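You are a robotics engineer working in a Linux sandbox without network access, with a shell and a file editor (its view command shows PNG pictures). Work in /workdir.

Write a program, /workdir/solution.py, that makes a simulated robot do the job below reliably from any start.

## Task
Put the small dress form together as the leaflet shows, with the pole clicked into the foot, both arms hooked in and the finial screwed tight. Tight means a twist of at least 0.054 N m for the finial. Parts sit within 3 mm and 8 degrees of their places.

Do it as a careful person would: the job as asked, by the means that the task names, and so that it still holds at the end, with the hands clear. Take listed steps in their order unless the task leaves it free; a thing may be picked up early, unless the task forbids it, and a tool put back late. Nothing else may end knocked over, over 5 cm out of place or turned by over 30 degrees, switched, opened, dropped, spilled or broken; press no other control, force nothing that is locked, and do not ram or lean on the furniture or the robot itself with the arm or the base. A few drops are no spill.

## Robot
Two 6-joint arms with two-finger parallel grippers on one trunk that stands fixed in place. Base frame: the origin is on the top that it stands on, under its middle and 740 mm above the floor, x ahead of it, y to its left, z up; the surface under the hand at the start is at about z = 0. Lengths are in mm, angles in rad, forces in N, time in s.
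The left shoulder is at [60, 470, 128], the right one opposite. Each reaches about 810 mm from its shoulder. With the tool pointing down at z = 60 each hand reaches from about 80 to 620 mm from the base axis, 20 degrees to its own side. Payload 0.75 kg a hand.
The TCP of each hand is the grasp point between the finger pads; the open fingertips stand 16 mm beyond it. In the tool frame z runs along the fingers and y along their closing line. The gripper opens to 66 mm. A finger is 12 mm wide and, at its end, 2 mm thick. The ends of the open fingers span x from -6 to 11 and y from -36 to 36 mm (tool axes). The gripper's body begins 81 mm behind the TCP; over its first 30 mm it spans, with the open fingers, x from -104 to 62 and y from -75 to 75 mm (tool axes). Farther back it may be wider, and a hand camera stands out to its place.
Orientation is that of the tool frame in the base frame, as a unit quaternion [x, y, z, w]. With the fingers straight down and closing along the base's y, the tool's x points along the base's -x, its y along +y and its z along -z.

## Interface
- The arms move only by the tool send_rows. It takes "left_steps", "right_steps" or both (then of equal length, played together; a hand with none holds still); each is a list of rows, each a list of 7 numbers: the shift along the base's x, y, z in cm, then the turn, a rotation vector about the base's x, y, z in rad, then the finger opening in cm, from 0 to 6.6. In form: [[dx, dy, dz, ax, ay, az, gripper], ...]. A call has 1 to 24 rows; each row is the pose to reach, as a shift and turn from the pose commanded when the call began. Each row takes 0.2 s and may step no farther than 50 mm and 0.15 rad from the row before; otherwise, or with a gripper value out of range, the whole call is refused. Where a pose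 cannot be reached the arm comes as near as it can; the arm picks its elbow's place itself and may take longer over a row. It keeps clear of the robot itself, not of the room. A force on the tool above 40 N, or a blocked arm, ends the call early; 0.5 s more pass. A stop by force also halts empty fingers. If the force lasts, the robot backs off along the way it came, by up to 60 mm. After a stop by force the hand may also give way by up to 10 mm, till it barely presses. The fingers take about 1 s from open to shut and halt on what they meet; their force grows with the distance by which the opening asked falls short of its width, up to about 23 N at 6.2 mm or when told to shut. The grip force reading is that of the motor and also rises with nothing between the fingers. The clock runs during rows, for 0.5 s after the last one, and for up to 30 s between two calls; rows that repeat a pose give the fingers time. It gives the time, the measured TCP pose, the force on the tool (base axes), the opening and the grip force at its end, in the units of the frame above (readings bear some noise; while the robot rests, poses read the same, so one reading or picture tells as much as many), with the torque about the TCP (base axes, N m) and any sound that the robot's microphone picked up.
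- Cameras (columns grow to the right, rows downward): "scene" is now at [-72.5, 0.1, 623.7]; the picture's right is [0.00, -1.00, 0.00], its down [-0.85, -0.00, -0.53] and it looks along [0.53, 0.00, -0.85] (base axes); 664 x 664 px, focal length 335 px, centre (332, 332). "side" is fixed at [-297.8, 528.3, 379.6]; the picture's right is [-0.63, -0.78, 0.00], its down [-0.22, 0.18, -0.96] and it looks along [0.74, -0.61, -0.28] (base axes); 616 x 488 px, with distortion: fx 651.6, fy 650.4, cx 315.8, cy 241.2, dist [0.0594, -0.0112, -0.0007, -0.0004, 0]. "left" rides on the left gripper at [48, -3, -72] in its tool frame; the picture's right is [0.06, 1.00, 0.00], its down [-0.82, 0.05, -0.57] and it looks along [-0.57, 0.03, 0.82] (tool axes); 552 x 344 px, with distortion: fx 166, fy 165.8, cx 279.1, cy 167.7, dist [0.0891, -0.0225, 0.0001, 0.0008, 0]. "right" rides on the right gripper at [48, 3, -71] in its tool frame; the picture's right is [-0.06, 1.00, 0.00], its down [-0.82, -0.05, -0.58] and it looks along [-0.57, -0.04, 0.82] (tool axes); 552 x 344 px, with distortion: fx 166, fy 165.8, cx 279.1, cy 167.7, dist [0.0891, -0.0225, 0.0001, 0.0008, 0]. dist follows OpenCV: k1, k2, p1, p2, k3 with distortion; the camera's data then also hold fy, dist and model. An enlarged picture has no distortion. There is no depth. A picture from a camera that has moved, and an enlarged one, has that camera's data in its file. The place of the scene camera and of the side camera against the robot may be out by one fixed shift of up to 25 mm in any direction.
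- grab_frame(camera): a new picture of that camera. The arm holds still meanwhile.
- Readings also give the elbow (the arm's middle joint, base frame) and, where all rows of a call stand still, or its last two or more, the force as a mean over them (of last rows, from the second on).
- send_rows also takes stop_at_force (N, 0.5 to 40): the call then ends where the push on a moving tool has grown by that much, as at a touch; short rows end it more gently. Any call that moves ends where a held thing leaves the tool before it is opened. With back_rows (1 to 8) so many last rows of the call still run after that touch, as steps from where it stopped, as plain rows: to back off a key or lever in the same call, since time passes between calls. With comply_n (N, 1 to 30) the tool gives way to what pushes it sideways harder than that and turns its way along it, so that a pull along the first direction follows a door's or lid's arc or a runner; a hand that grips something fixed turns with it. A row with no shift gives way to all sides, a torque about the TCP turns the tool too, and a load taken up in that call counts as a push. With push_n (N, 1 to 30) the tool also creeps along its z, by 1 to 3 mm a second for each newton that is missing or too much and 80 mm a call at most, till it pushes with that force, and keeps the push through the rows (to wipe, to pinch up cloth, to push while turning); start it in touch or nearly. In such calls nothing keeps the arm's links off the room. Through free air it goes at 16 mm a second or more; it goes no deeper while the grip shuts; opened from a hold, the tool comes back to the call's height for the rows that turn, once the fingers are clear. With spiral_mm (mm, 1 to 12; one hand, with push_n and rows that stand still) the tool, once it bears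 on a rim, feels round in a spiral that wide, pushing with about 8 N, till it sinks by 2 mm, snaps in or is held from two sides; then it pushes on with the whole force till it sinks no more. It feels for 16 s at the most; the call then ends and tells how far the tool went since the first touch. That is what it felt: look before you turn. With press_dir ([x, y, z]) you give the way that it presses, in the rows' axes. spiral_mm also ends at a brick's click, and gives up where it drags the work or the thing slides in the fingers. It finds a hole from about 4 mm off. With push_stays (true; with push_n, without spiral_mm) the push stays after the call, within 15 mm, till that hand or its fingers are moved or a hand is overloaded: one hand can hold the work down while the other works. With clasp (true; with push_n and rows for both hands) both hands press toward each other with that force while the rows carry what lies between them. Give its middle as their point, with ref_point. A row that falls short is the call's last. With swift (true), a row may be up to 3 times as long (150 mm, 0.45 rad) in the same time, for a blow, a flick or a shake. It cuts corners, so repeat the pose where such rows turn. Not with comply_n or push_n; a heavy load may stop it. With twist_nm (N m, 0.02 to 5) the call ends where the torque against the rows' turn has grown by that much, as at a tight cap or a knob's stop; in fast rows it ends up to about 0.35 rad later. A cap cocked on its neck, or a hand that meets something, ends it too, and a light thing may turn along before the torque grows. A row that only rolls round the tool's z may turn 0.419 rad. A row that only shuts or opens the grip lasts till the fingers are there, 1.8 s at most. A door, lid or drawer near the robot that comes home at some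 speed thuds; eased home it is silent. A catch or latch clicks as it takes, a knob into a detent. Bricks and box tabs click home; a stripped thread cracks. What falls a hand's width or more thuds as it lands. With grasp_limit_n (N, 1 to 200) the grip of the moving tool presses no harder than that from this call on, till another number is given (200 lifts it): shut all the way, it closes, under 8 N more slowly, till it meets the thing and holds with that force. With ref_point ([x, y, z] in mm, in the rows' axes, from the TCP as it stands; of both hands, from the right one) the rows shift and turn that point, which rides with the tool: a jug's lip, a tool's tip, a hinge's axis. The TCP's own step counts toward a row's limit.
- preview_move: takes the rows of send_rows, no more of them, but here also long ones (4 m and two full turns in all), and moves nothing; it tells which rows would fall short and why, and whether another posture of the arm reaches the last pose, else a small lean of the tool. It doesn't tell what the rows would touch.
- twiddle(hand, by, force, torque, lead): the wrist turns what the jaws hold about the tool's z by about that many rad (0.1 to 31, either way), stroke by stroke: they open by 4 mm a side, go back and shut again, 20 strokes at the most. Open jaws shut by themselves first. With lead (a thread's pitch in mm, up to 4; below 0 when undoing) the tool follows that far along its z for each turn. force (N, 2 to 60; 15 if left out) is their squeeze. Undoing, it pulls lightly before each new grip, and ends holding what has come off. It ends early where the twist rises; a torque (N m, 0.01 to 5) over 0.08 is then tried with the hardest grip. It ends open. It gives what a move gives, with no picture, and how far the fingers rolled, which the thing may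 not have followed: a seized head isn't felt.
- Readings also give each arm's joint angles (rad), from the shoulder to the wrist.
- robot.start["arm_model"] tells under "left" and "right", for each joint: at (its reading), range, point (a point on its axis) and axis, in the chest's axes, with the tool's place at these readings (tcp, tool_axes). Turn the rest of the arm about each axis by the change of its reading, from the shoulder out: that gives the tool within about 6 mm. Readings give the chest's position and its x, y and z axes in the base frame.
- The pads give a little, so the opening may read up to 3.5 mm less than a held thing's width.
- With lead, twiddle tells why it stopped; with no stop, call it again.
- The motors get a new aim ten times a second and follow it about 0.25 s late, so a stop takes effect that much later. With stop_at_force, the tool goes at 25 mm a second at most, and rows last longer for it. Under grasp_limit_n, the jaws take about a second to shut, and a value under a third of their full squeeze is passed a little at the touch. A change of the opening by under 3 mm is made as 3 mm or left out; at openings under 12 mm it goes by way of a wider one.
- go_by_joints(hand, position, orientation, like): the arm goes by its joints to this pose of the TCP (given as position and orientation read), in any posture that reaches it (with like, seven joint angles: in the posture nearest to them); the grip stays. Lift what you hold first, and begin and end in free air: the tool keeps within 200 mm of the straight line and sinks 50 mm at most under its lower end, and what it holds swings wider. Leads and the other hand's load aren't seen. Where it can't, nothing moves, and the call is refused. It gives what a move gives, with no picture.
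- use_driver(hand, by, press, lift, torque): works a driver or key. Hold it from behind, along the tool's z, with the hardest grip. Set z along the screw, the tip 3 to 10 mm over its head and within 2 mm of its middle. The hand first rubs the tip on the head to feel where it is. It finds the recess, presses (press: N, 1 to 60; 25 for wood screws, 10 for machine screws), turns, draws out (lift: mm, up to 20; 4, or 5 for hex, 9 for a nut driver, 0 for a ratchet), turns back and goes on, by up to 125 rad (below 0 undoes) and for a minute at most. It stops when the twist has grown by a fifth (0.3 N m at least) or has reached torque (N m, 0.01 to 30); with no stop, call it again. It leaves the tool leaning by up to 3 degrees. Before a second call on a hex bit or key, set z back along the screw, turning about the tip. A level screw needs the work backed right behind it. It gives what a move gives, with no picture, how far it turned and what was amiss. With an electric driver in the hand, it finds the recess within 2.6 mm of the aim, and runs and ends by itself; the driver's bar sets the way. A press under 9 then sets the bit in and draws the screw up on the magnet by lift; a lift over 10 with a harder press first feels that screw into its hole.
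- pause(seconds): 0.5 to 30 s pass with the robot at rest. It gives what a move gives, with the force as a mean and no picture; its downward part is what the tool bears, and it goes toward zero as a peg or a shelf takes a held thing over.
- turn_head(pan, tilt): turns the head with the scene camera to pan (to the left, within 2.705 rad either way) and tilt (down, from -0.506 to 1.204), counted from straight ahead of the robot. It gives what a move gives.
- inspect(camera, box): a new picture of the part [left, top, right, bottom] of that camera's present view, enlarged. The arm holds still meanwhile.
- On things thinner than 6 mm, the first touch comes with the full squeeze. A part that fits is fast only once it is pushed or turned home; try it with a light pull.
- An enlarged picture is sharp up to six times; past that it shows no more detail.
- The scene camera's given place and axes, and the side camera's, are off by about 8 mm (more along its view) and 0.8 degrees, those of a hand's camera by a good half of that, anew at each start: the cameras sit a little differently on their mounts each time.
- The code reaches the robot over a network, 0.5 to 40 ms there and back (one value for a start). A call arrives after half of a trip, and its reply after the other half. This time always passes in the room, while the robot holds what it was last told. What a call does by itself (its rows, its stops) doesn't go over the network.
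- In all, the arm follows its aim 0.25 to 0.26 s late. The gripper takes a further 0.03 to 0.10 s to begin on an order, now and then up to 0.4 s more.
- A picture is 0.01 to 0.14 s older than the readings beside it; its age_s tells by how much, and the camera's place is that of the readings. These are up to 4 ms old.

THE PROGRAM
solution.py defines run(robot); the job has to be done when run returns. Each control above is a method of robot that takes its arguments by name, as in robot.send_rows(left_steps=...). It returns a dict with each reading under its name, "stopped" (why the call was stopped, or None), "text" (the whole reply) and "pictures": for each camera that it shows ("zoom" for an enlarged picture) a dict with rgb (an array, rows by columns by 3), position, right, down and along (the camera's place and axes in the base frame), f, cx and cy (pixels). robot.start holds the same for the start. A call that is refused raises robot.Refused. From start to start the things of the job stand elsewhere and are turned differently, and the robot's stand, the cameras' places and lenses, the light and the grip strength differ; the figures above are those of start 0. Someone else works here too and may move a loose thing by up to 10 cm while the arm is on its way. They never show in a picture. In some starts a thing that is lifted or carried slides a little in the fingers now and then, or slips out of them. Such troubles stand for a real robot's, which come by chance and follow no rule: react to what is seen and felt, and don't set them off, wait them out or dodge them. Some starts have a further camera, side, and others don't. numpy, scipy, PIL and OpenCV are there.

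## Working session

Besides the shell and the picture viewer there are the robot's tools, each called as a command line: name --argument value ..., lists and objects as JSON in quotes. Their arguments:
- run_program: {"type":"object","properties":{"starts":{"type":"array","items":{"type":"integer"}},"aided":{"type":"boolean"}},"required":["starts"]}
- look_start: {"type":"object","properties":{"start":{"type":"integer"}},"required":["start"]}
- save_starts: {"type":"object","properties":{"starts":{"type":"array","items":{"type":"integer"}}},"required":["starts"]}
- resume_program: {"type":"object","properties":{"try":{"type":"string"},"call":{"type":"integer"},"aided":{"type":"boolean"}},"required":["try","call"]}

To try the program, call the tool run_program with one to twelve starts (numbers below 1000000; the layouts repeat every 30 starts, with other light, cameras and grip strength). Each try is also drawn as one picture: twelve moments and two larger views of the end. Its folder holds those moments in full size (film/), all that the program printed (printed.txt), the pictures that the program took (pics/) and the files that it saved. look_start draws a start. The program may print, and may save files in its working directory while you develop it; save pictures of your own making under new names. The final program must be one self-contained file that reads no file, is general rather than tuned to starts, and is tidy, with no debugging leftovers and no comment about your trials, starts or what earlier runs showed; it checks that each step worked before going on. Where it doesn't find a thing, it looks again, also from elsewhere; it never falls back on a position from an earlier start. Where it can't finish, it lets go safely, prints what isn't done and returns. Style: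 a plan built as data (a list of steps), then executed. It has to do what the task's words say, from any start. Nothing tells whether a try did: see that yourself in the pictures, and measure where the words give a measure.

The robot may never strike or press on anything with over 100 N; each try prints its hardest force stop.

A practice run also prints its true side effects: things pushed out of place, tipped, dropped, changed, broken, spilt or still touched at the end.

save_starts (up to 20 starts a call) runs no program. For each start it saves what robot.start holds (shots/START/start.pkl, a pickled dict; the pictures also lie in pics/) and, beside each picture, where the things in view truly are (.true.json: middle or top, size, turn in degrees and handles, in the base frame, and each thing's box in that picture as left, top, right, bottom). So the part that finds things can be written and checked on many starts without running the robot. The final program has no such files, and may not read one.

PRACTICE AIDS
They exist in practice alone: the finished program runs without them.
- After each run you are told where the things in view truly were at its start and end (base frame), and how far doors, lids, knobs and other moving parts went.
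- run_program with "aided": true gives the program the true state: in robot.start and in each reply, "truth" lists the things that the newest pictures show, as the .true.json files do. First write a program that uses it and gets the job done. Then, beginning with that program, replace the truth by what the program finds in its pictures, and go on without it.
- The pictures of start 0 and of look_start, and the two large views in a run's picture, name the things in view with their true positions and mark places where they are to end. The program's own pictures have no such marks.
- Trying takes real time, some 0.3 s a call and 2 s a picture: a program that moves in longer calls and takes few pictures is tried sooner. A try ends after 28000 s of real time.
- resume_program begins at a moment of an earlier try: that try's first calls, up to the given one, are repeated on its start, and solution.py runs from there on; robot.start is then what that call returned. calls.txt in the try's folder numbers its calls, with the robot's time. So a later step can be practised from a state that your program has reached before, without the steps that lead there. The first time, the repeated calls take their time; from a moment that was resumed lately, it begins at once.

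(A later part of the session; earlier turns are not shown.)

```bash
cd /workdir && cat src/d_shape.py src/e_parts.py
```

```text
# ---------------------------------------------------------------- shapes and their edges

class Hull:
    """A convex body as half-spaces."""

    def __init__(self, corners):
        self.corners = np.asarray(corners, float)
        planes = ConvexHull(self.corners).equations
        self.planes = planes[np.unique(np.round(planes, 3), axis=0, return_index=True)[1]]
        self.low, self.high = self.corners.min(0), self.corners.max(0)

    def at(self, p):
        moved = copy.copy(self)
        normals = self.planes[:, :3] @ p[:3, :3].T
        moved.planes = np.c_[normals, self.planes[:, 3] - normals @ p[:3, 3]]
        moved.corners = apply(p, self.corners)
        moved.low, moved.high = moved.corners.min(0), moved.corners.max(0)
        return moved

    def skin(self, spacing):
        """Points on the surface: the corners, and others about so far apart."""
        first, second = np.triu_indices(len(self.corners), 1)
        share = np.linspace(0, 1, int(2 * norm(self.high - self.low) / spacing) + 2)[:, None, None]
        points = (self.corners[first] * share + self.corners[second] * (1 - share)).reshape(-1, 3)
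        depth = np.sort(points @ self.planes[:, :3].T + self.planes[:, 3], 1)[:, -3:]
        points = points[np.argsort(-np.sum(depth > -0.05, 1), kind="stable")[:np.sum(depth[:, 2] > -0.05)]]
        return np.unique(np.vstack([self.corners, points[np.unique(points // spacing, axis=0, return_index=True)[1]]]),
                         axis=0)

    def distance(self, points):
        """Never more than the true distance; below zero inside."""
        return (points @ self.planes[:, :3].T + self.planes[:, 3]).max(-1)

    def in_way(self, eye, points):
        """Whether the body may stand between the eye and any of the points."""
        middle, reach = (self.low + self.high) / 2 - eye, norm(self.high - self.low) / 2 + 1
        rays = unit(points - eye)
        return norm(middle - np.maximum(rays @ middle, 0)[:, None] * rays).min() < reach

    def hides(self, eye, points, grow):
        start = self.planes[:, :3] @ eye + self.planes[:, 3] - grow
        rate = (points - eye) @ self.planes[:, :3].T
        cross = -start / np.where(np.abs(rate) < 1e-9, 1e-9, rate)
        enter = np.where(rate < 0, cross, 0).max(1)
        leave = np.where(rate >= 0, cross, 1).min(1)
        return np.maximum(enter, 0) < np.minimum(leave, 1)


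def box(x, y, z):
    return Hull([(a, b, c) for a in x for b in y for c in z])


def ring(z, a, b, count, flats=(0, 0)):
    """Corners of an ellipse (of a rectangle, if four) that straight sides of these half lengths draw apart."""
    angles = (np.arange(count) + 0.5) * 2 * np.pi / count
    ways = np.c_[np.cos(angles), np.sin(angles)] * (np.sqrt(2) if count == 4 else 1)
    return np.c_[ways * (a, b) + np.sign(ways) * flats, np.full(count, z)]


def cylinder(centre, radius, low, high):
    return Hull(np.vstack([ring(z, radius * 1.04, radius * 1.04, 12) for z in (low, high)]) + [*centre[:2], 0])


def cuts(length):
    return max(1, int(round(length / 2.5)))


class Shape:
    """A rigid thing as convex hulls and as the edge pieces that a picture can show of it.

    Each piece has a point, a tangent, the normals of the two faces that meet there, the way to its
    darker side (or zeros), whether it shows also inside the outline, and a weight.
    """

    def __init__(self):
        self.pieces, self.hulls = np.zeros((0, 17)), []

    def edge(self, place, start, end, normals, dark=(0, 0, 0), sharp=True, weight=1.0):
        count, turn = cuts(norm(end - start)), place[:3, :3]
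        rest = np.r_[turn @ unit(end - start), turn @ normals[0], turn @ normals[1], turn @ dark, sharp, weight]
        points = apply(place, start + (np.arange(count)[:, None] + 0.5) / count * (end - start))
        self.pieces = np.vstack([self.pieces, np.c_[points, np.tile(rest, (count, 1))]])

    def loft(self, rings, count=48, place=np.eye(4), rims=(0.5, 1.0), flats=(0, 0)):
        """A body through rings (z, half length, half width); rims weighs its lower and upper edge."""
        corners = np.array([ring(*r, count, flats) for r in rings])
        after = np.roll(corners, -1, 1)
        faces = unit(np.cross(after[1:] - corners[:-1], corners[1:] - after[:-1]))
        faces = np.concatenate([np.tile(-EZ, (1, count, 1)), faces, np.tile(EZ, (1, count, 1))])
        for k in range(len(rings)):
            rim = {0: rims[0], len(rings) - 1: rims[1]}.get(k)
            for i in range(count):
                if rim != 0:
                    self.edge(place, corners[k, i], after[k, i], (faces[k, i], faces[k + 1, i]),
                              sharp=rim is not None, weight=rim or 1.0)
                if k:
                    self.edge(place, corners[k - 1, i], corners[k, i], (faces[k, i - 1], faces[k, i]), sharp=False)
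        self.hulls.append(Hull(apply(place, np.vstack([ring(*r, min(count, 16), flats) for r in rings]))))
        return self

    def band(self, rings, low, high, count=48, place=np.eye(4)):
        """A dark band round a loft."""
        z, a, b = np.array(rings, float).T
        for level, dark in ((low, EZ), (high, -EZ)):
            here, above = (ring(h, np.interp(h, z, a), np.interp(h, z, b), count) for h in (level, level + 0.1))
            for i in range(count):
                normal = unit(np.cross(here[i] - here[i - 1], above[i] - here[i]))
                self.edge(place, here[i - 1], here[i], (normal, normal), dark)
        return self

    def seams(self, rings):
        """Dark lines up the two broad sides of a loft."""
        (low, _, wide), (high, _, narrow) = rings[0], rings[-1]
        for y in (1, -1):
            normal = unit(np.array([0, y * (high - low), wide - narrow]))
            for x in (0.5, -0.5):
                ends = np.array([(x, y * (wide + 0.2), low), (x, y * (narrow + 0.2), high)])
                self.edge(np.eye(4), *ends, (normal, normal), -2 * x * EX, weight=2.0)
        return self

    def hole(self, x, z, width, facing=1):
        corners = ring(z, width / 2, width / 2, 4)
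        for i in range(4):
            inward = -unit((corners[i - 1] + corners[i]) * (1, 1, 0))
            self.edge(pose((x, 0, 0)), corners[i - 1], corners[i], (facing * EZ,) * 2, inward, weight=2.0)
        return self

    def showing(self, eye):
        """Which pieces show from an eye given in the shape's own frame."""
        points = self.pieces[:, :3]
        first, second = (np.sum(self.pieces[:, k:k + 3] * (eye - points), 1) / norm(eye - points) for k in (6, 9))
        outline = (first > 0) != (second > 0)
        shows = np.where(self.pieces[:, 15] > 0, np.maximum(first, second) > 0.12, outline)
        if len(self.hulls) > 1:
            for hull in self.hulls:
                shows[shows] = ~hull.hides(eye, points[shows], -0.4)
        return shows


def seen_pieces(shape, place, view, blockers):
    """Indices, world points, tangents and dark sides of the pieces that a view can show."""
    eye = view.camera[:3, 3]
    index = np.nonzero(shape.showing(apply(inv(place), eye)))[0]
    points = apply(place, shape.pieces[index, :3])
    keep = view.sees(points, 4)
    for hull in blockers:
        if keep.any() and hull.distance(eye) > 6 and hull.in_way(eye, points[keep]):
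            keep[keep] = ~hull.hides(eye, points[keep], 0.7)
    pieces, turn = shape.pieces[index[keep]], place[:3, :3].T
    return index[keep], points[keep], pieces[:, 3:6] @ turn, pieces[:, 12:15] @ turn


def find_edges(view, points, tangents, dark, reach):
    """For each piece the picture's normal, the offset of the best edge along it, and its strength."""
    pixels, along, normals = view.frame(points, tangents)
    scale = view.f / view.depth(points)
    step = max(0.5, reach / 14)
    offsets = np.arange(-np.ceil(reach / step) - 3, np.ceil(reach / step) + 4) * step
    profile = strips(view.rgb, pixels, along, normals, offsets, np.clip(0.9 * scale, 1, 5))
    slope = gaussian_filter1d(profile, 1.6, axis=1, order=1, mode="nearest") / step
    level = gaussian_filter1d(profile.mean(2), 5, axis=1, mode="nearest") + 30
    side = np.sign(np.sum(view.slopes(points, normals) * dark, 1))[:, None]
    strength = norm(slope) / np.sqrt(3) * (side * slope.mean(2) <= 0)
    preference = np.exp(-(offsets / reach) ** 2) / level / np.sqrt(strength / level + 0.02)
    miss, height = peaks(strength, offsets, preference)
    return normals, miss, height * step * 2 / level.mean(1)


def outline_shift(view, things, blockers, ticks):
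    """The shift of the camera (x and y among ticks) that lays the edges of things on those in the picture."""
    seen = [seen_pieces(thing.shape, thing.place, view, blockers)[1:3] for thing in things]
    points, tangents = (np.vstack(column) for column in zip(*seen))
    level = cv2.GaussianBlur(view.log.mean(2), (0, 0), 1.2)
    slope = np.stack(np.gradient(level)[::-1], -1)

    def score(shift):
        pixels, _, normals = view.frame(points - shift, tangents)
        return np.minimum(np.abs(np.sum(sample(slope, pixels) * normals, 1)), 0.08).sum()

    return max((np.array([x, y, 0]) for x in ticks for y in ticks), key=score)


class Fit:
    """A fitted pose, the share of the expected edges that were there, their number, and the pose's spread.

    Shifts tells for each view by how much things seem moved in it.
    """

    def __init__(self, place, share, count, sigma, shifts):
        self.place, self.share, self.count, self.sigma, self.shifts = place, share, count, sigma, shifts


def fit_shapes(bodies, views, blockers=(), reaches=(4, 2.5, 1.5, 0.8, 0.5), slack=0.3):
    """Poses that lay the edges of bodies (shape, guess, sigma) on those in the views, within reaches (mm).

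    Each camera may stand off its given place by about slack (mm).
    """
    places, shifts, first_shift = [guess for _, guess, _ in bodies], np.zeros((len(views), 3)), 6 * len(bodies)
    sigma = np.r_[np.concatenate([body[2] for body in bodies]), np.repeat(slack * np.ones(len(views)), 3)]
    information = np.diag(sigma ** -2.0)
    for reach in reaches:
        rows, tried = [np.zeros((0, len(sigma)))], np.zeros(len(bodies))
        misses, noises, owners, marks = [[]], [[]], [[]], [[]]
        hulls = [[hull.at(place) for hull in body[0].hulls] for body, place in zip(bodies, places)]
        for b, (shape, _, _) in enumerate(bodies):
            hiding = [*blockers, *(hull for k, some in enumerate(hulls) if k != b for hull in some)]
            for k, view in enumerate(views):
                index, points, tangents, dark = seen_pieces(shape, shifted(places[b], shifts[k]), view, hiding)
                if len(index) < 3:
                    continue
                scale = view.f / view.depth(points)
                normals, miss, strength = find_edges(view, points, tangents, dark, max(1.5, reach * scale.mean()))
                good = strength > 0.012
                slopes = view.slopes(points[good], normals[good])
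                row = np.zeros((good.sum(), len(sigma)))
                row[:, 6 * b:6 * b + 6] = np.c_[slopes, np.cross(points[good] - places[b][:3, 3], slopes)]
                row[:, first_shift + 3 * k:first_shift + 3 * k + 3] = slopes
                noise = np.hypot(0.35, 0.12 * scale[good] * max(1, reach)) * np.sqrt(1 + 0.03 / strength[good])
                rows.append(row)
                misses.append(miss[good])
                noises.append(noise / np.sqrt(shape.pieces[index[good], 16]))
                owners.append(np.full(good.sum(), b))
                marks.append(np.minimum(strength[good] / 0.07, 1))
                tried[b] += len(index)
        rows, misses, noises, owners, marks = map(np.concatenate, (rows, misses, noises, owners, marks))
        offset = np.r_[np.concatenate([gap(place, body[1]) for body, place in zip(bodies, places)]), shifts.ravel()]
        step, gained = solve_step(rows, misses, noises, offset, information)
        places = [nudge(place, step[6 * b:6 * b + 6]) for b, place in enumerate(places)]
        shifts = shifts + step[first_shift:].reshape(-1, 3)
    counts = np.bincount(owners.astype(int), marks * (np.abs(misses - rows @ step) < 2 * noises), len(bodies))
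    left = np.sqrt(np.diag(np.linalg.inv(gained + information)))
    return [Fit(place, counts[b] / max(tried[b], 1), counts[b], left[6 * b:6 * b + 6], shifts)
            for b, place in enumerate(places)]
# ---------------------------------------------------------------- the parts of the kit

HOLE = 9.6
POLE_LENGTH, STUD_LENGTH, SOCKET_TOP = 228.0, 11.0, 45.0
ARM_HOLE, PEG_LENGTH, LIMB_OFFSET = 31.0, 16.0, 24.4
HOLDER = pose((105, 135, BOARD_TOP))
TINTS = {"cream": (0.5, -0.09, 0.05), "wood": (-0.4, 0.22, 0.22), "brass": (-0.25, 0.12, 0.61),
         "black": (-0.42, -0.11, -0.1), "board": (0, 0, 0)}
FLIPPED, ON_SIDE = pose(rotation=rot(EX * np.pi)), pose(rotation=rot(EX * np.pi / 2))
PADS = ((3.5, 4), (3.5, 9), (6, 13), (0.5, 13))


def grips_round(point, closing, width, cost, pads):
    """Grips that close along one line on a point, from all round it: tool pose, width, and how poor they are."""
    across = unit(np.cross(closing, EZ if abs(closing[2]) < 0.9 else EX))
    for angle in np.arange(0, 360, 5) * DEG:
        along = rot(closing * angle) @ np.cross(closing, across)
        for side in (closing, -closing):
            frame = pose(point, np.c_[np.cross(side, along), side, along])
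            for rank, (x, z) in enumerate(pads):
                yield frame @ pose((-x, 0, -z)), width, cost + 0.4 * rank


class Part:
    """A part of the kit: its shape, its colour, the turns that leave it alike, and where it is now."""

    def __init__(self, name, shape, tint, fold, contacts, rests=(np.eye(4), FLIPPED, ON_SIDE), usual=1, pads=PADS):
        self.name, self.shape, self.tint, self.fold = name, shape, tint, fold
        self.contacts, self.pads, self.rests, self.usual = contacts, pads, rests, usual
        self.skin = np.vstack([hull.skin(6) for hull in shape.hulls])
        self.middle = (self.skin.min(0) + self.skin.max(0)) / 2
        self.place, self.fitted = None, False

    def hulls(self, place=None):
        return [hull.at(self.place if place is None else place) for hull in self.shape.hulls]

    def centre(self):
        return apply(self.place, self.middle)

    def doubt(self, shift, standing=False):
        """How far a fit may move the part: as one that stands, or as one that is held."""
        if standing:
            return spread([shift, shift, 0.1], [0.1, 0.1, 0.3 if self.name == "pole" else 1.5])
        return spread(shift, [1.2 * shift, 1.2 * shift, 0.4 if self.name == "pole" else 1.2 * shift])

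    def turns(self):
        return [upright((0, 0, 0), 2 * np.pi * k / self.fold) for k in range(self.fold)]

    def grips(self):
        """Tool poses in the part's own frame, the widths there, and how poor each hold is."""
        return map(np.array, zip(*(grip for contact in self.contacts for grip in grips_round(*contact, self.pads))))


def bearing(degrees):
    return rot(EZ * degrees * DEG) @ EX


def block(name, tint, rings, heights, band=None, holes=(), pads=PADS):
    """A part with a square hole that slides down the pole; its long axis is x."""
    shape = Shape().loft(rings).hole(0, rings[-1][0], HOLE).hole(0, 0, HOLE, -1)
    for x in holes:
        shape.hole(x, rings[-1][0], 6.6)
    if band:
        shape.band(rings, *band)
    z, a, b = np.array(rings, float).T
    if 0 < a.max() - b.max() < 3:
        shape.seams(rings)
    ways = (90,) if a.max() > 30 else (90, 0) if a.max() > b.max() else range(0, 180, 30)
    contacts = [(EZ * h, bearing(way), 2 * (a if way == 0 else b).max(), 0.3 * rank)
                for rank, h in enumerate(heights) for way in ways]
    part = Part(name, shape, tint, 2 if a.max() > b.max() else 4, contacts, pads=pads)
    part.height = z[-1]
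    return part


def foot():
    disc = [(0, 65, 65), (8.8, 66, 66), (11, 65, 65), (12, 40, 40)]
    shape = Shape().loft(disc, 96, rims=(0.5, 0)).loft([(12, 14, 14), (SOCKET_TOP, 14, 14)], 4, rims=(0, 1))
    return Part("foot", shape.hole(0, SOCKET_TOP, HOLE), "black", 4, [], rests=(np.eye(4),))


def pole():
    top = POLE_LENGTH - STUD_LENGTH
    shape = Shape().loft([(0, 4.5, 4.5), (top - 1.6, 4.5, 4.5), (top, 3.2, 3.2)], 4)
    shape.loft([(top, 2.8, 2.8), (POLE_LENGTH - 1.6, 2.8, 2.8), (POLE_LENGTH, 1.9, 1.9)], 12, rims=(0, 0.5))
    contacts = [(EZ * h, way, 9.0, (h - 65) / 30) for h in (65, 100, 130, 165, 195) for way in (EX, EY)]
    return Part("pole", shape, None, 4, contacts, rests=(ON_SIDE,), pads=PADS[:3])


def padded_arm():
    """Its origin is where the peg leaves the bracket; the limb hangs down at -x."""
    limb = [(-103, 3.7, 3.7), (-99, 6.7, 6.7), (-29, 9.3, 9.3), (3, 9.5, 9.5), (8, 5.3, 5.3)]
    beside = pose(-EX * LIMB_OFFSET)
    shape = Shape().loft(limb, 24, beside, rims=(0.5, 0)).band(limb, -90, -86, 24, beside)
    shape.loft([(-27, 8, 4), (7, 8, 4), (9.3, 6, 2.5)], 16, pose(EZ * 4, np.c_[EY, EZ, EX]), rims=(0, 0))
    shape.loft([(-PEG_LENGTH, 2, 2), (1 - PEG_LENGTH, 3, 3), (0, 3, 3)], 4, rims=(0, 0))
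    contacts = [(np.array([-LIMB_OFFSET, 0, z]), bearing(way), width, cost + 0.3 * (way % 90 > 0))
                for z, width, cost in ((-8, 19, 0), (-35, 18, 0), (-60, 16, 0.3), (-82, 15, 0.6))
                for way in (0, 20, 90, 160)]
    contacts.append((np.array([-12.0, 0, 3.5]), EX, 43.0, 0.5))
    return Part("padded arm", shape, "cream", 1, contacts, rests=(ON_SIDE, inv(ON_SIDE)), usual=2,
                pads=(*PADS[:2], (3.5, 12)))


def finial():
    rings = [(z, r, r) for z, r in ((0, 10.5), (4.5, 13), (14, 13.5), (21, 9.6), (25, 4))]
    contacts = [(EZ * 12, bearing(way), 27.0, 0) for way in range(0, 180, 30)]
    return Part("finial", Shape().loft(rings, 32, rims=(0.5, 0)), "wood", 12, contacts, pads=PADS[1:])


def kit():
    return {
        "foot": foot(), "pole": pole(), "first arm": padded_arm(), "second arm": padded_arm(), "finial": finial(),
        "stem": block("wooden stem", "wood", [(0, 13, 13), (12, 16, 16), (30, 12, 12)], (13, 16)),
        "hip": block("hip block", "cream", [(0, 41, 28), (20, 42, 29), (38, 39, 27)], (20, 24), (18.6, 20.9)),
        "waist": block("waist block", "cream", [(0, 39, 27), (27, 31, 22)], (15, 18), (22.5, 24.8)),
        "chest": block("chest block", "cream", [(0, 31, 22), (34, 40, 28)], (24, 27), (24, 26.5)),
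        "shoulder": block("shoulder block", "cream", [(0, 40, 28), (16, 44, 23), (27, 43, 16)], (15, 18),
                          holes=(ARM_HOLE, -ARM_HOLE)),
        "neck": block("neck block", "cream", [(0, 16.5, 15.5), (22, 12, 12)], (12, 15)),
        "plate": block("neck plate", "brass", [(0, 13.5, 13.5), (9, 13.5, 13.5)], (6.5, 7.5), pads=PADS[2:]),
    }
```

```bash
cd /workdir && cat src/f_arm.py src/g_space.py src/h_rig.py
```

```text
# ---------------------------------------------------------------- arm kinematics

JOINTS = [0, 1, 3, 4, 5, 6]
OPEN = 66.0
DRAG = np.array([3, 14, 7.5, 4.5, 4.5, 3.5]) * 1e-3
DROOP = np.array([[0, 0, 0], [2.4, 4.2, 1.9], [2.0, 2.1, 0], [8.5, 0, 0], [3.0, 0, 0], [0, 0, 0]]) * 1e-3
ERROR_SPREAD = np.r_[np.array([2, 1.5, 1.5, 5, 4, 5]) * DEG, spread([40, 40, 2], [0.1, 0.1, 2]), spread(4, 0.5)]


def about(axis, angles):
    """Rotation matrices about y (1) or z (2) for an array of angles."""
    out = np.zeros(np.shape(angles) + (3, 3))
    i, j = (axis + 1) % 3, (axis + 2) % 3
    out[..., axis, axis] = 1
    out[..., i, i] = out[..., j, j] = np.cos(angles)
    out[..., j, i], out[..., i, j] = np.sin(angles), -np.sin(angles)
    return out


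def read_camera(picture):
    u, _, vt = np.linalg.svd(np.array([picture["right"], picture["down"], picture["along"]], float).T)
    return pose(picture["position"], u @ vt)


class Arm:
    """One arm: its chain as the motors read it, and the errors that lie between that and the world.

    The errors are six joint offsets, the place of the base in the world and the seat of the hand camera.
    """

    def __init__(self, side, start):
        self.side, self.sign = side, 1 if side == "left" else -1
        model = start["arm_model"][side]
        self.signs = np.array([-self.sign, 1, 1, -self.sign, 1, -self.sign])
        points, at = np.array(model["point"])[JOINTS], np.array(model["at"])[JOINTS]
        self.limits = np.sort(np.array(model["range"])[JOINTS] * self.signs[:, None], axis=1)
        self.shoulder = points[1] + start["chest position"]
        upper = points[2] - points[1]
        self.lengths = norm(np.array([upper, points[4] - points[2], model["tcp"] - points[4]]))
        outward = about(2, at[0] * self.signs[0]) @ EX
        self.crank = np.arctan2(upper @ outward, upper[2]) - at[1]
        self.errors, self.first_base, self.sightings = np.zeros(18), np.eye(4), []
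        self.joints, self.load, self.held = at * self.signs, None, None
        self.update(start)
        self.seat = inv(self.read) @ read_camera(start["pictures"][side])
        self.aim, self.sag = self.read, np.zeros(6)
        self.grip = min(self.opening, OPEN)

    def update(self, reply):
        turn = Rotation.from_quat(reply[self.side + "_orientation"]).as_matrix()
        self.read = pose(reply[self.side + "_position"], turn)
        counts = np.array(reply[self.side + "_joint angles"])[JOINTS] * self.signs
        weights = np.array([30, 30, 30, 1200, 1200, 1200])
        rows = np.vstack([weights[:, None] * self.jacobian(counts), 1200 * np.eye(6)])
        misses = np.r_[weights * gap(self.read, self.chain(counts)[0]), np.zeros(6)]
        self.joints = counts + np.linalg.lstsq(rows, misses, rcond=None)[0]
        self.opening = reply[self.side + "_gripper_width"]
        self.force = np.array(reply[self.side + "_contact_force"])
        if self.load:
            self.load.place = self.tool() @ self.held

    def chain(self, u):
        """Tool pose, wrist and elbow in the base frame for joint angles (one set or many)."""
        u = np.asarray(u, float)
        waist = about(2, u[..., 0])
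        elbow = self.shoulder + self.lengths[0] * (waist @ about(1, u[..., 1] + self.crank))[..., 2]
        forearm = waist @ about(1, u[..., 1] + u[..., 2])
        wrist = elbow + self.lengths[1] * forearm[..., 2]
        tool = np.zeros(u.shape[:-1] + (4, 4))
        tool[..., :3, :3] = forearm @ about(2, u[..., 3]) @ about(1, u[..., 4]) @ about(2, u[..., 5])
        tool[..., :3, 3], tool[..., 3, 3] = wrist + self.lengths[2] * tool[..., :3, 2], 1
        return tool, wrist, elbow

    def jacobian(self, u):
        tools = self.chain(u + 1e-5 * np.eye(7, 6))[0]
        return np.array([gap(tool, tools[6]) for tool in tools[:6]]).T / 1e-5

    def unchain(self, tool):
        """Joint angles with the elbow up and the wrist bent forward; a pose out of reach is cut short."""
        upper, fore, hand = self.lengths
        x, y, z = np.moveaxis(tool[..., :3, 3] - hand * tool[..., :3, 2] - self.shoulder, -1, 0)
        bend = np.arccos(np.clip((x * x + y * y + z * z - upper ** 2 - fore ** 2) / (2 * upper * fore), -1, 1))
        lift = np.arctan2(np.hypot(x, y), z) - np.arctan2(fore * np.sin(bend), upper + fore * np.cos(bend))
        waist = np.arctan2(y, x)
        w = np.swapaxes(about(2, waist) @ about(1, lift + bend), -1, -2) @ tool[..., :3, :3]
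        return np.stack([waist, lift - self.crank, bend + self.crank, np.arctan2(w[..., 1, 2], w[..., 0, 2]),
                         np.arccos(np.clip(w[..., 2, 2], -1, 1)), np.arctan2(w[..., 2, 1], -w[..., 2, 0])], -1)

    def nearest(self, tool, like):
        u = self.unchain(tool)
        if like[4] < 0:
            u[3:] = u[3] + np.pi, -u[4], u[5] + np.pi
        return like + wrap(u - like)

    def droop(self, u):
        """What has to be added to each joint's aim to make up for the weight of hand, wrist and elbow."""
        tool, wrist, elbow = self.chain(u + 1e-3 * np.eye(7, 6))
        heights = np.c_[tool[:, 2, 2], wrist[:, 2] / 100, elbow[:, 2] / 100]
        return np.sum(DROOP * (heights[:6] - heights[6]), 1) / 1e-3

    def base(self, errors=None):
        return nudge(self.first_base, (self.errors if errors is None else errors)[6:12])

    def world(self, u):
        """True tool pose, wrist and elbow in the world for joint readings."""
        base = self.base()
        tool, wrist, elbow = self.chain(u + self.errors[:6])
        return base @ tool, apply(base, wrist), apply(base, elbow)

    def tool(self):
        return self.world(self.joints)[0]

    def readings_for(self, tool):
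        """The joint readings at which the tool truly has this world pose (one or many)."""
        u = self.unchain(inv(self.base()) @ tool) - self.errors[:6]
        u[..., 3:] = wrap(u[..., 3:])
        return u

    def freedom(self, u):
        """How far (rad) joint readings lie from limits, full stretch and a straight wrist."""
        u = np.asarray(u)
        limits = np.minimum(u - self.limits[:, 0], self.limits[:, 1] - u).min(-1)
        return np.minimum(limits, np.minimum(u[..., 2] - self.crank - 0.25, u[..., 4] - 0.2))

    def mount(self, errors=None):
        return nudge(self.seat, (self.errors if errors is None else errors)[12:])

    def camera(self, u, errors=None):
        errors = self.errors if errors is None else errors
        return self.base(errors) @ self.chain(u + errors[:6])[0] @ self.mount(errors)

    def learn(self, u, camera, information):
        """Takes in where the hand camera truly was at these joint readings, and fits the errors anew."""
        covariance = np.linalg.inv(information + np.diag(spread(50, 20) ** -2)) + np.diag(spread(0.5, 0.1) ** 2)
        self.sightings.append((u, camera, np.linalg.cholesky(np.linalg.inv(covariance)).T))

        def misses(errors):
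            return np.array([whiten @ gap(seen, self.camera(at, errors)) for at, seen, whiten in self.sightings])

        for round_ in range(4):
            now = misses(self.errors)
            weights = 1 / np.sqrt(1 + (norm(now) / 5) ** 2) if round_ else np.ones(len(now))
            rows = [((now - misses(self.errors + 1e-4 * step)) * weights[:, None]).ravel() / 1e-4
                    for step in np.diag(ERROR_SPREAD)]
            rows = np.array(rows).T
            self.certainty = rows.T @ rows + np.eye(18)
            pull = rows.T @ (now * weights[:, None]).ravel() - self.errors / ERROR_SPREAD
            self.errors = self.errors + ERROR_SPREAD * np.linalg.solve(self.certainty, pull)
        return norm(misses(self.errors))

    def doubt(self, u, part="camera"):
        """Standard deviations of the camera's or the tool's world pose at these joint readings."""
        def place(errors):
            camera = self.camera(u, errors)
            return camera if part == "camera" else camera @ inv(self.mount(errors))

        rows = np.array([gap(place(self.errors + 1e-3 * step), place(self.errors)) / 1e-3
                         for step in np.diag(ERROR_SPREAD)])
        certainty = self.certainty if self.sightings else np.eye(18)
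        return np.sqrt(np.diag(rows.T @ np.linalg.solve(certainty, rows)))
# ---------------------------------------------------------------- room for the arms

def finger_hull(side):
    levels = ((17, -2.5, 9, 2.5), (-52, -14, 32, 24), (-80, -12, 28, 24))
    return Hull([(x, side * y, z) for z, back, front, thick in levels for x in (back, front) for y in (0, thick)])


FINGERS = [finger_hull(1), finger_hull(-1)]
PALM = [box((-33, 25), (-76, 76), (-105, -68)), box((25, 62), (-14, 14), (-95, -64)),
        box((-104, -33), (-22, 22), (-135, -93)), box((-35, 35), (-36, 36), (-215, -105))]
PALM_SKIN = np.vstack([hull.skin(14) for hull in PALM])
FINGER_SKINS = [hull.skin(5) for hull in FINGERS]
FINGER_SKINS = [skin[(skin[:, 2] > -20) | (np.arange(len(skin)) % 4 == 0)] for skin in FINGER_SKINS]
LINK_RADIUS = 42.0


def hand_hulls(tool, opening):
    jaws = [hull.at(tool @ pose(EY * side * opening / 2)) for hull, side in zip(FINGERS, (1, -1))]
    return jaws + [hull.at(tool) for hull in PALM]


def hand_skin(opening):
    return np.vstack([skin + EY * side * opening / 2 for skin, side in zip(FINGER_SKINS, (1, -1))] + [PALM_SKIN])


def link_points(arm, joints):
    """Points along the upper arm and the forearm."""
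    _, wrist, elbow = arm.world(joints)
    shoulder = apply(arm.base(), arm.shoulder)
    share = np.linspace(0, 1, 8)[:, None]
    return np.concatenate([elbow[..., None, :] + share[:4] * (shoulder - elbow)[..., None, :],
                           elbow[..., None, :] + share * (wrist - elbow)[..., None, :]], -2)


def arm_hulls(arm, joints, opening):
    tool, wrist, elbow = arm.world(joints)
    ends = ((apply(arm.base(), arm.shoulder), elbow), (elbow, wrist))
    cube = box(*[(-0.8 * LINK_RADIUS, 0.8 * LINK_RADIUS)] * 3).corners
    return hand_hulls(tool, opening) + [Hull(np.vstack([a + cube, b + cube])) for a, b in ends]


class Space:
    """What one arm, with its fingers so far apart and a load (points in tool axes), has to keep clear of."""

    def __init__(self, arm, hulls, opening, load=None, floor=True):
        self.arm, self.hulls, self.floor = arm, hulls, floor
        self.skin = hand_skin(opening) if load is None else np.vstack([hand_skin(opening), load])
        self.padding = np.clip(-0.05 * self.skin[:, 2], 0, 5)

    def room(self, points, radii, enough):
        """Distance to the nearest obstacle for each set of balls, up to enough."""
        least, reach = np.full(len(points), float(enough)), enough + radii.max()
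        if self.floor:
            least = np.minimum(least, (points[..., 2] - radii - BOARD_TOP * over_board(points, 3)).min(1))
        low, high = points.min(1) - reach, points.max(1) + reach
        for hull in self.hulls:
            sets = np.nonzero(np.all((low < hull.high) & (high > hull.low), 1))[0]
            if len(sets):
                near = np.all((points[sets] > hull.low - reach) & (points[sets] < hull.high + reach), 2)
                which, ball = np.nonzero(near)
                np.minimum.at(least, sets[which], hull.distance(points[sets][near]) - radii[ball])
        return least

    def hand_room(self, tools, enough=30):
        tools = np.reshape(tools, (-1, 4, 4))
        return self.room(self.skin @ tools[:, :3, :3].transpose(0, 2, 1) + tools[:, None, :3, 3], self.padding, enough)

    def clearance(self, joints, enough=30):
        joints = np.reshape(joints, (-1, 6))
        points = link_points(self.arm, joints)
        links = self.room(points, np.full(points.shape[1], LINK_RADIUS), enough)
        return np.minimum(self.hand_room(self.arm.world(joints)[0], enough), links)

    def route(self, start, goal, margin):
        """Corners of a path in joint angles that keeps the margin, or as much of it as its ends have."""
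        ends = self.clearance([start, goal], margin)
        random = np.random.default_rng(1)

        def free(a, b):
            path = between(a, b, 0.025)
            away = np.stack([travel(path, start), travel(path, goal)], 1)
            needed = np.minimum(margin, (ends - 1 + 25 * away).min(1))
            return all(np.all(self.clearance(path[k::6], margin) >= needed[k::6]) for k in (3, 0, 5, 2, 4, 1)
                       if k < len(path))

        trees, trail = [[(start, None)], [(goal, None)]], [start, goal] if free(start, goal) else None
        for attempt in range(400):
            if trail:
                break
            grown, other = trees[attempt % 2], trees[1 - attempt % 2]
            target = start + random.uniform(-0.2, 1.2) * (goal - start) + random.normal(0, 0.15 + attempt / 300, 6)
            target[1] -= random.uniform(0, 0.4)
            node = min(grown, key=lambda n: travel(n[0], target))
            target = node[0] + (target - node[0]) * min(1, random.uniform(0.1, 0.8) / travel(node[0], target))
            if self.arm.freedom(target) < 0.03 or not free(node[0], target):
                continue
            grown.append((target, node))
            for node in sorted(other, key=lambda n: travel(n[0], target))[:2] + other[:1]:
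                if not trail and free(target, node[0]):
                    trail = (branch(grown[-1])[::-1] + branch(node))[::1 if attempt % 2 == 0 else -1]
        if not trail:
            raise Trouble(f"no clear way for the {self.arm.side} arm")
        corners = [0]
        while corners[-1] < len(trail) - 1:
            at = corners[-1]
            corners.append(next(k for k in range(len(trail) - 1, at, -1) if k == at + 1 or free(trail[at], trail[k])))
        return [trail[k] for k in corners]


def branch(node):
    return [node[0]] + (branch(node[1]) if node[1] else [])


def travel(a, b):
    """Distance between joint angles, the joints weighed by how far they move the hand."""
    return norm((np.asarray(a) - b) * (1, 1, 0.8, 0.4, 0.45, 0.25))


def between(a, b, step):
    return np.linspace(a, b, int(np.ceil(travel(a, b) / step)) + 2)


def straight(start, end, step=6.0, turn=0.03):
    """Poses on the straight way from one pose to another, without the first."""
    whole = gap(end, start)
    count = int(max(1, np.ceil(norm(whole[:3]) / step), np.ceil(norm(whole[3:]) / turn)))
    return [nudge(start, whole * k / count) for k in range(1, count + 1)]
# ---------------------------------------------------------------- moving and looking

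HAND_ZOOM = (0.25, 0.0, 0.75, 0.5)


class Rig:
    """The robot: moves that make up for the play of the joints, and pictures placed in the world."""

    def __init__(self, robot):
        self.robot = robot
        self.arms = [Arm(side, robot.start) for side in ("left", "right")]
        self.plain = {name: robot.start["pictures"][name] for name in ("scene", "left", "right")}
        self.scene_camera, self.heard = None, ""

    def other(self, arm):
        return self.arms[1 - self.arms.index(arm)]

    def note(self, reply):
        for arm in self.arms:
            arm.update(reply)
        self.heard += str(reply.get("heard") or "")

    def send(self, arm, aims, **options):
        """Plays tool poses (as the motors read them), one a row; tells why the robot stopped, if it did."""
        aims = [step for before, aim in zip([arm.aim] + aims, aims) for step in straight(before, aim, 45, 0.1)]
        for first in range(0, len(aims), 24):
            batch = aims[first:first + 24]
            rows = [[*(gap(aim, arm.aim) / (10, 10, 10, 1, 1, 1)).tolist(), float(arm.grip) / 10] for aim in batch]
            reply = self.robot.send_rows(**{arm.side + "_steps": rows}, **options)
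            self.note(reply)
            arm.aim = batch[-1]
            if reply["stopped"]:
                arm.aim = arm.read
                return reply["stopped"]
        return None

    def drive(self, arm, path, learn=True, **options):
        """Follows joint readings, each joint led by the drag of its friction in the way that it goes."""
        aims, trailing = [], arm.joints
        for joints in path:
            trailing = np.clip(trailing, joints - 0.002, joints + 0.002)
            way = (joints - trailing) / 0.002
            aims.append(arm.chain(joints + arm.droop(joints) + arm.sag + way * DRAG)[0])
        stopped = self.send(arm, aims, **options)
        if learn and not stopped:
            arm.sag = np.clip(arm.sag + 0.4 * (np.abs(way) > 0.7) * (path[-1] - arm.joints), -0.015, 0.015)
        return stopped

    def follow(self, arm, corners, step=0.06):
        path = np.vstack([between(a, b, step)[1:] for a, b in zip(corners, corners[1:])])
        arm.sag = arm.sag * np.exp(-travel(corners[0], corners[-1]))
        ease = [path[-1] + share * (np.vstack([corners[0], path])[-2] - path[-1]) for share in (0.4, 0.1)]
        stopped = self.drive(arm, [*path[:-1], *ease, path[-1]])
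        if stopped:
            raise Trouble(f"the {arm.side} arm was stopped on its way: {stopped}")

    def glide(self, arm, tool, step=6.0, **options):
        """Takes the tool straight to a world pose, so many mm a row."""
        return self.drive(arm, [arm.readings_for(p) for p in straight(arm.tool(), tool, step)], **options)

    def settle(self, arm, tool, within=0.7, tries=5, point=(0, 0, 0), heed=(1, 1, 1)):
        """Works the tool to a nearby world pose; gives the mm that a point of it is still off, weighed by heed."""
        for attempt in range(tries + 1):
            miss = norm((apply(tool, point) - apply(arm.tool(), point)) * heed)
            if attempt == tries or (miss < within and norm(gap(tool, arm.tool())[3:]) < within * DEG):
                return miss
            self.drive(arm, [arm.readings_for(tool)])

    def anchor(self, arm):
        """Makes the present pose the commanded one, from which rows count."""
        turn = Rotation.from_matrix(arm.read[:3, :3]).as_quat()
        aim = arm.read
        self.note(self.robot.go_by_joints(hand=arm.side, position=aim[:3, 3].tolist(), orientation=turn.tolist()))
        arm.aim, arm.sag = aim, np.zeros(6)

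    def press(self, arm, force, **options):
        """Pushes straight down with a force, giving way to the sides; anchor has to follow."""
        rows = [[0.0] * 6 + [float(arm.grip) / 10]] * 12
        reply = self.robot.send_rows(**{arm.side + "_steps": rows}, push_n=force, press_dir=[0, 0, -1], **options)
        self.note(reply)
        log("press", force, options, reply["stopped"], reply.get("heard"), arm.force, arm.tool()[:3, 3])  # DEV
        return reply["stopped"]

    def jaws(self, arm, opening, **options):
        arm.grip = float(np.clip(opening, 0, OPEN))
        self.send(arm, [arm.aim] * 2, **options)
        return arm.opening

    def picture(self, camera, part=None):
        """A new picture; part is the box to enlarge, in shares of the width and height."""
        if part is None:
            self.plain[camera] = self.robot.grab_frame(camera=camera)["pictures"][camera]
            return self.plain[camera]
        height, width = self.plain[camera]["rgb"].shape[:2]
        corners = np.multiply(part, (width, height, width, height))
        return self.robot.inspect(camera=camera, box=corners.tolist())["pictures"]["zoom"]

    def part_round(self, name, camera, points, least):
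        """The box of a camera's picture that holds the points and is no smaller than least."""
        plain = self.plain[name]
        local = apply(inv(camera), points)
        pixels = plain["f"] * local[:, :2] / np.maximum(local[:, 2:], 20) + (plain["cx"], plain["cy"])
        shares = np.clip(pixels / plain["rgb"].shape[1::-1], 0, 1)
        half = max(least, np.ptp(shares, axis=0).max()) / 2
        middle = np.clip((shares.min(0) + shares.max(0)) / 2, half, 1 - half)
        return np.r_[middle - half, middle + half]

    def scene_view(self, points=None):
        part = None if points is None else self.part_round("scene", self.scene_camera, points, 1 / 6)
        return View(self.picture("scene", part), self.scene_camera)

    def hand_view(self, arm, points=None):
        camera = arm.camera(arm.joints)
        part = HAND_ZOOM if points is None else self.part_round(arm.side, camera, points, 0.3)
        return View(self.picture(arm.side, part), camera)

    def place_scene_camera(self):
        """Finds the scene camera's pose over the board, and from it roughly where the robot stands."""
        given = read_camera(self.picture("scene"))
        whole = View(self.plain["scene"], given)
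        self.scene_camera = shifted(given, board_shift(whole, np.arange(-500, 201, 10.0)))
        views = [self.scene_view(np.array([(x, y + side, BOARD_TOP) for x in (-170, 150) for y in (-150, 150)]))
                 for side in (-190, 190)]
        views.append(self.scene_view(np.array([(x, y, BOARD_TOP) for x in (-170, 150) for y in (-300, 300)])))
        found = []
        for view in views:
            view.camera = self.scene_camera
            whole.camera = seek_grid(view, line_image(view)[0], 3 * DEG)
            if whole.camera is not None:
                guess = shifted(whole.camera, board_shift(whole, GRID_STEP * np.arange(-1, 2)))
                found.append(track_grid(views, guess, spread(10, 1)))
        if not found or max(f[2] for f in found) < 200:
            raise Trouble("the grid of the board is not to be seen")
        self.scene_camera = max(found, key=lambda f: f[2])[0]
        if not any(arm.sightings for arm in self.arms):
            for arm in self.arms:
                arm.first_base = pose((self.scene_camera - given)[:3, 3] * (1, 1, 0))

    def sight_grid(self, arm, landmarks, view=None):
        """Finds the hand camera's pose from the grid and lets the arm learn its errors from it."""
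        view = view or self.hand_view(arm)
        joints, expected = arm.joints, arm.camera(arm.joints)
        doubt = arm.doubt(joints) + spread(0.7, 0.15)
        guess, views = expected, [view]
        if doubt[:3].max() > 2.5 or doubt[3:].max() > 0.6 * DEG:
            guess = seek_grid(view, line_image(view)[0], min(3 * doubt[3:].max(), 10 * DEG) + DEG)
            if guess is None:
                return False
            views.append(View(self.picture(arm.side), guess))
            hand = hand_hulls(guess @ inv(arm.mount()), arm.opening)
            reach = np.ceil(3 * doubt[:2].max() / 10)
            guess = shifted(guess, outline_shift(views[1], landmarks, hand, 10 * np.arange(-min(reach, 7), min(reach, 7) + 1)))
        camera, information, count, share = track_grid(views, guess, 2 * doubt, (6, 4, 3, 2, 1.5))
        believed = count > 60 and share > 0.5 and np.all(np.abs(gap(camera, expected)) < 4.5 * doubt)
        if believed:
            arm.learn(joints, camera, information)
        view.camera = arm.camera(joints)
        return believed
```

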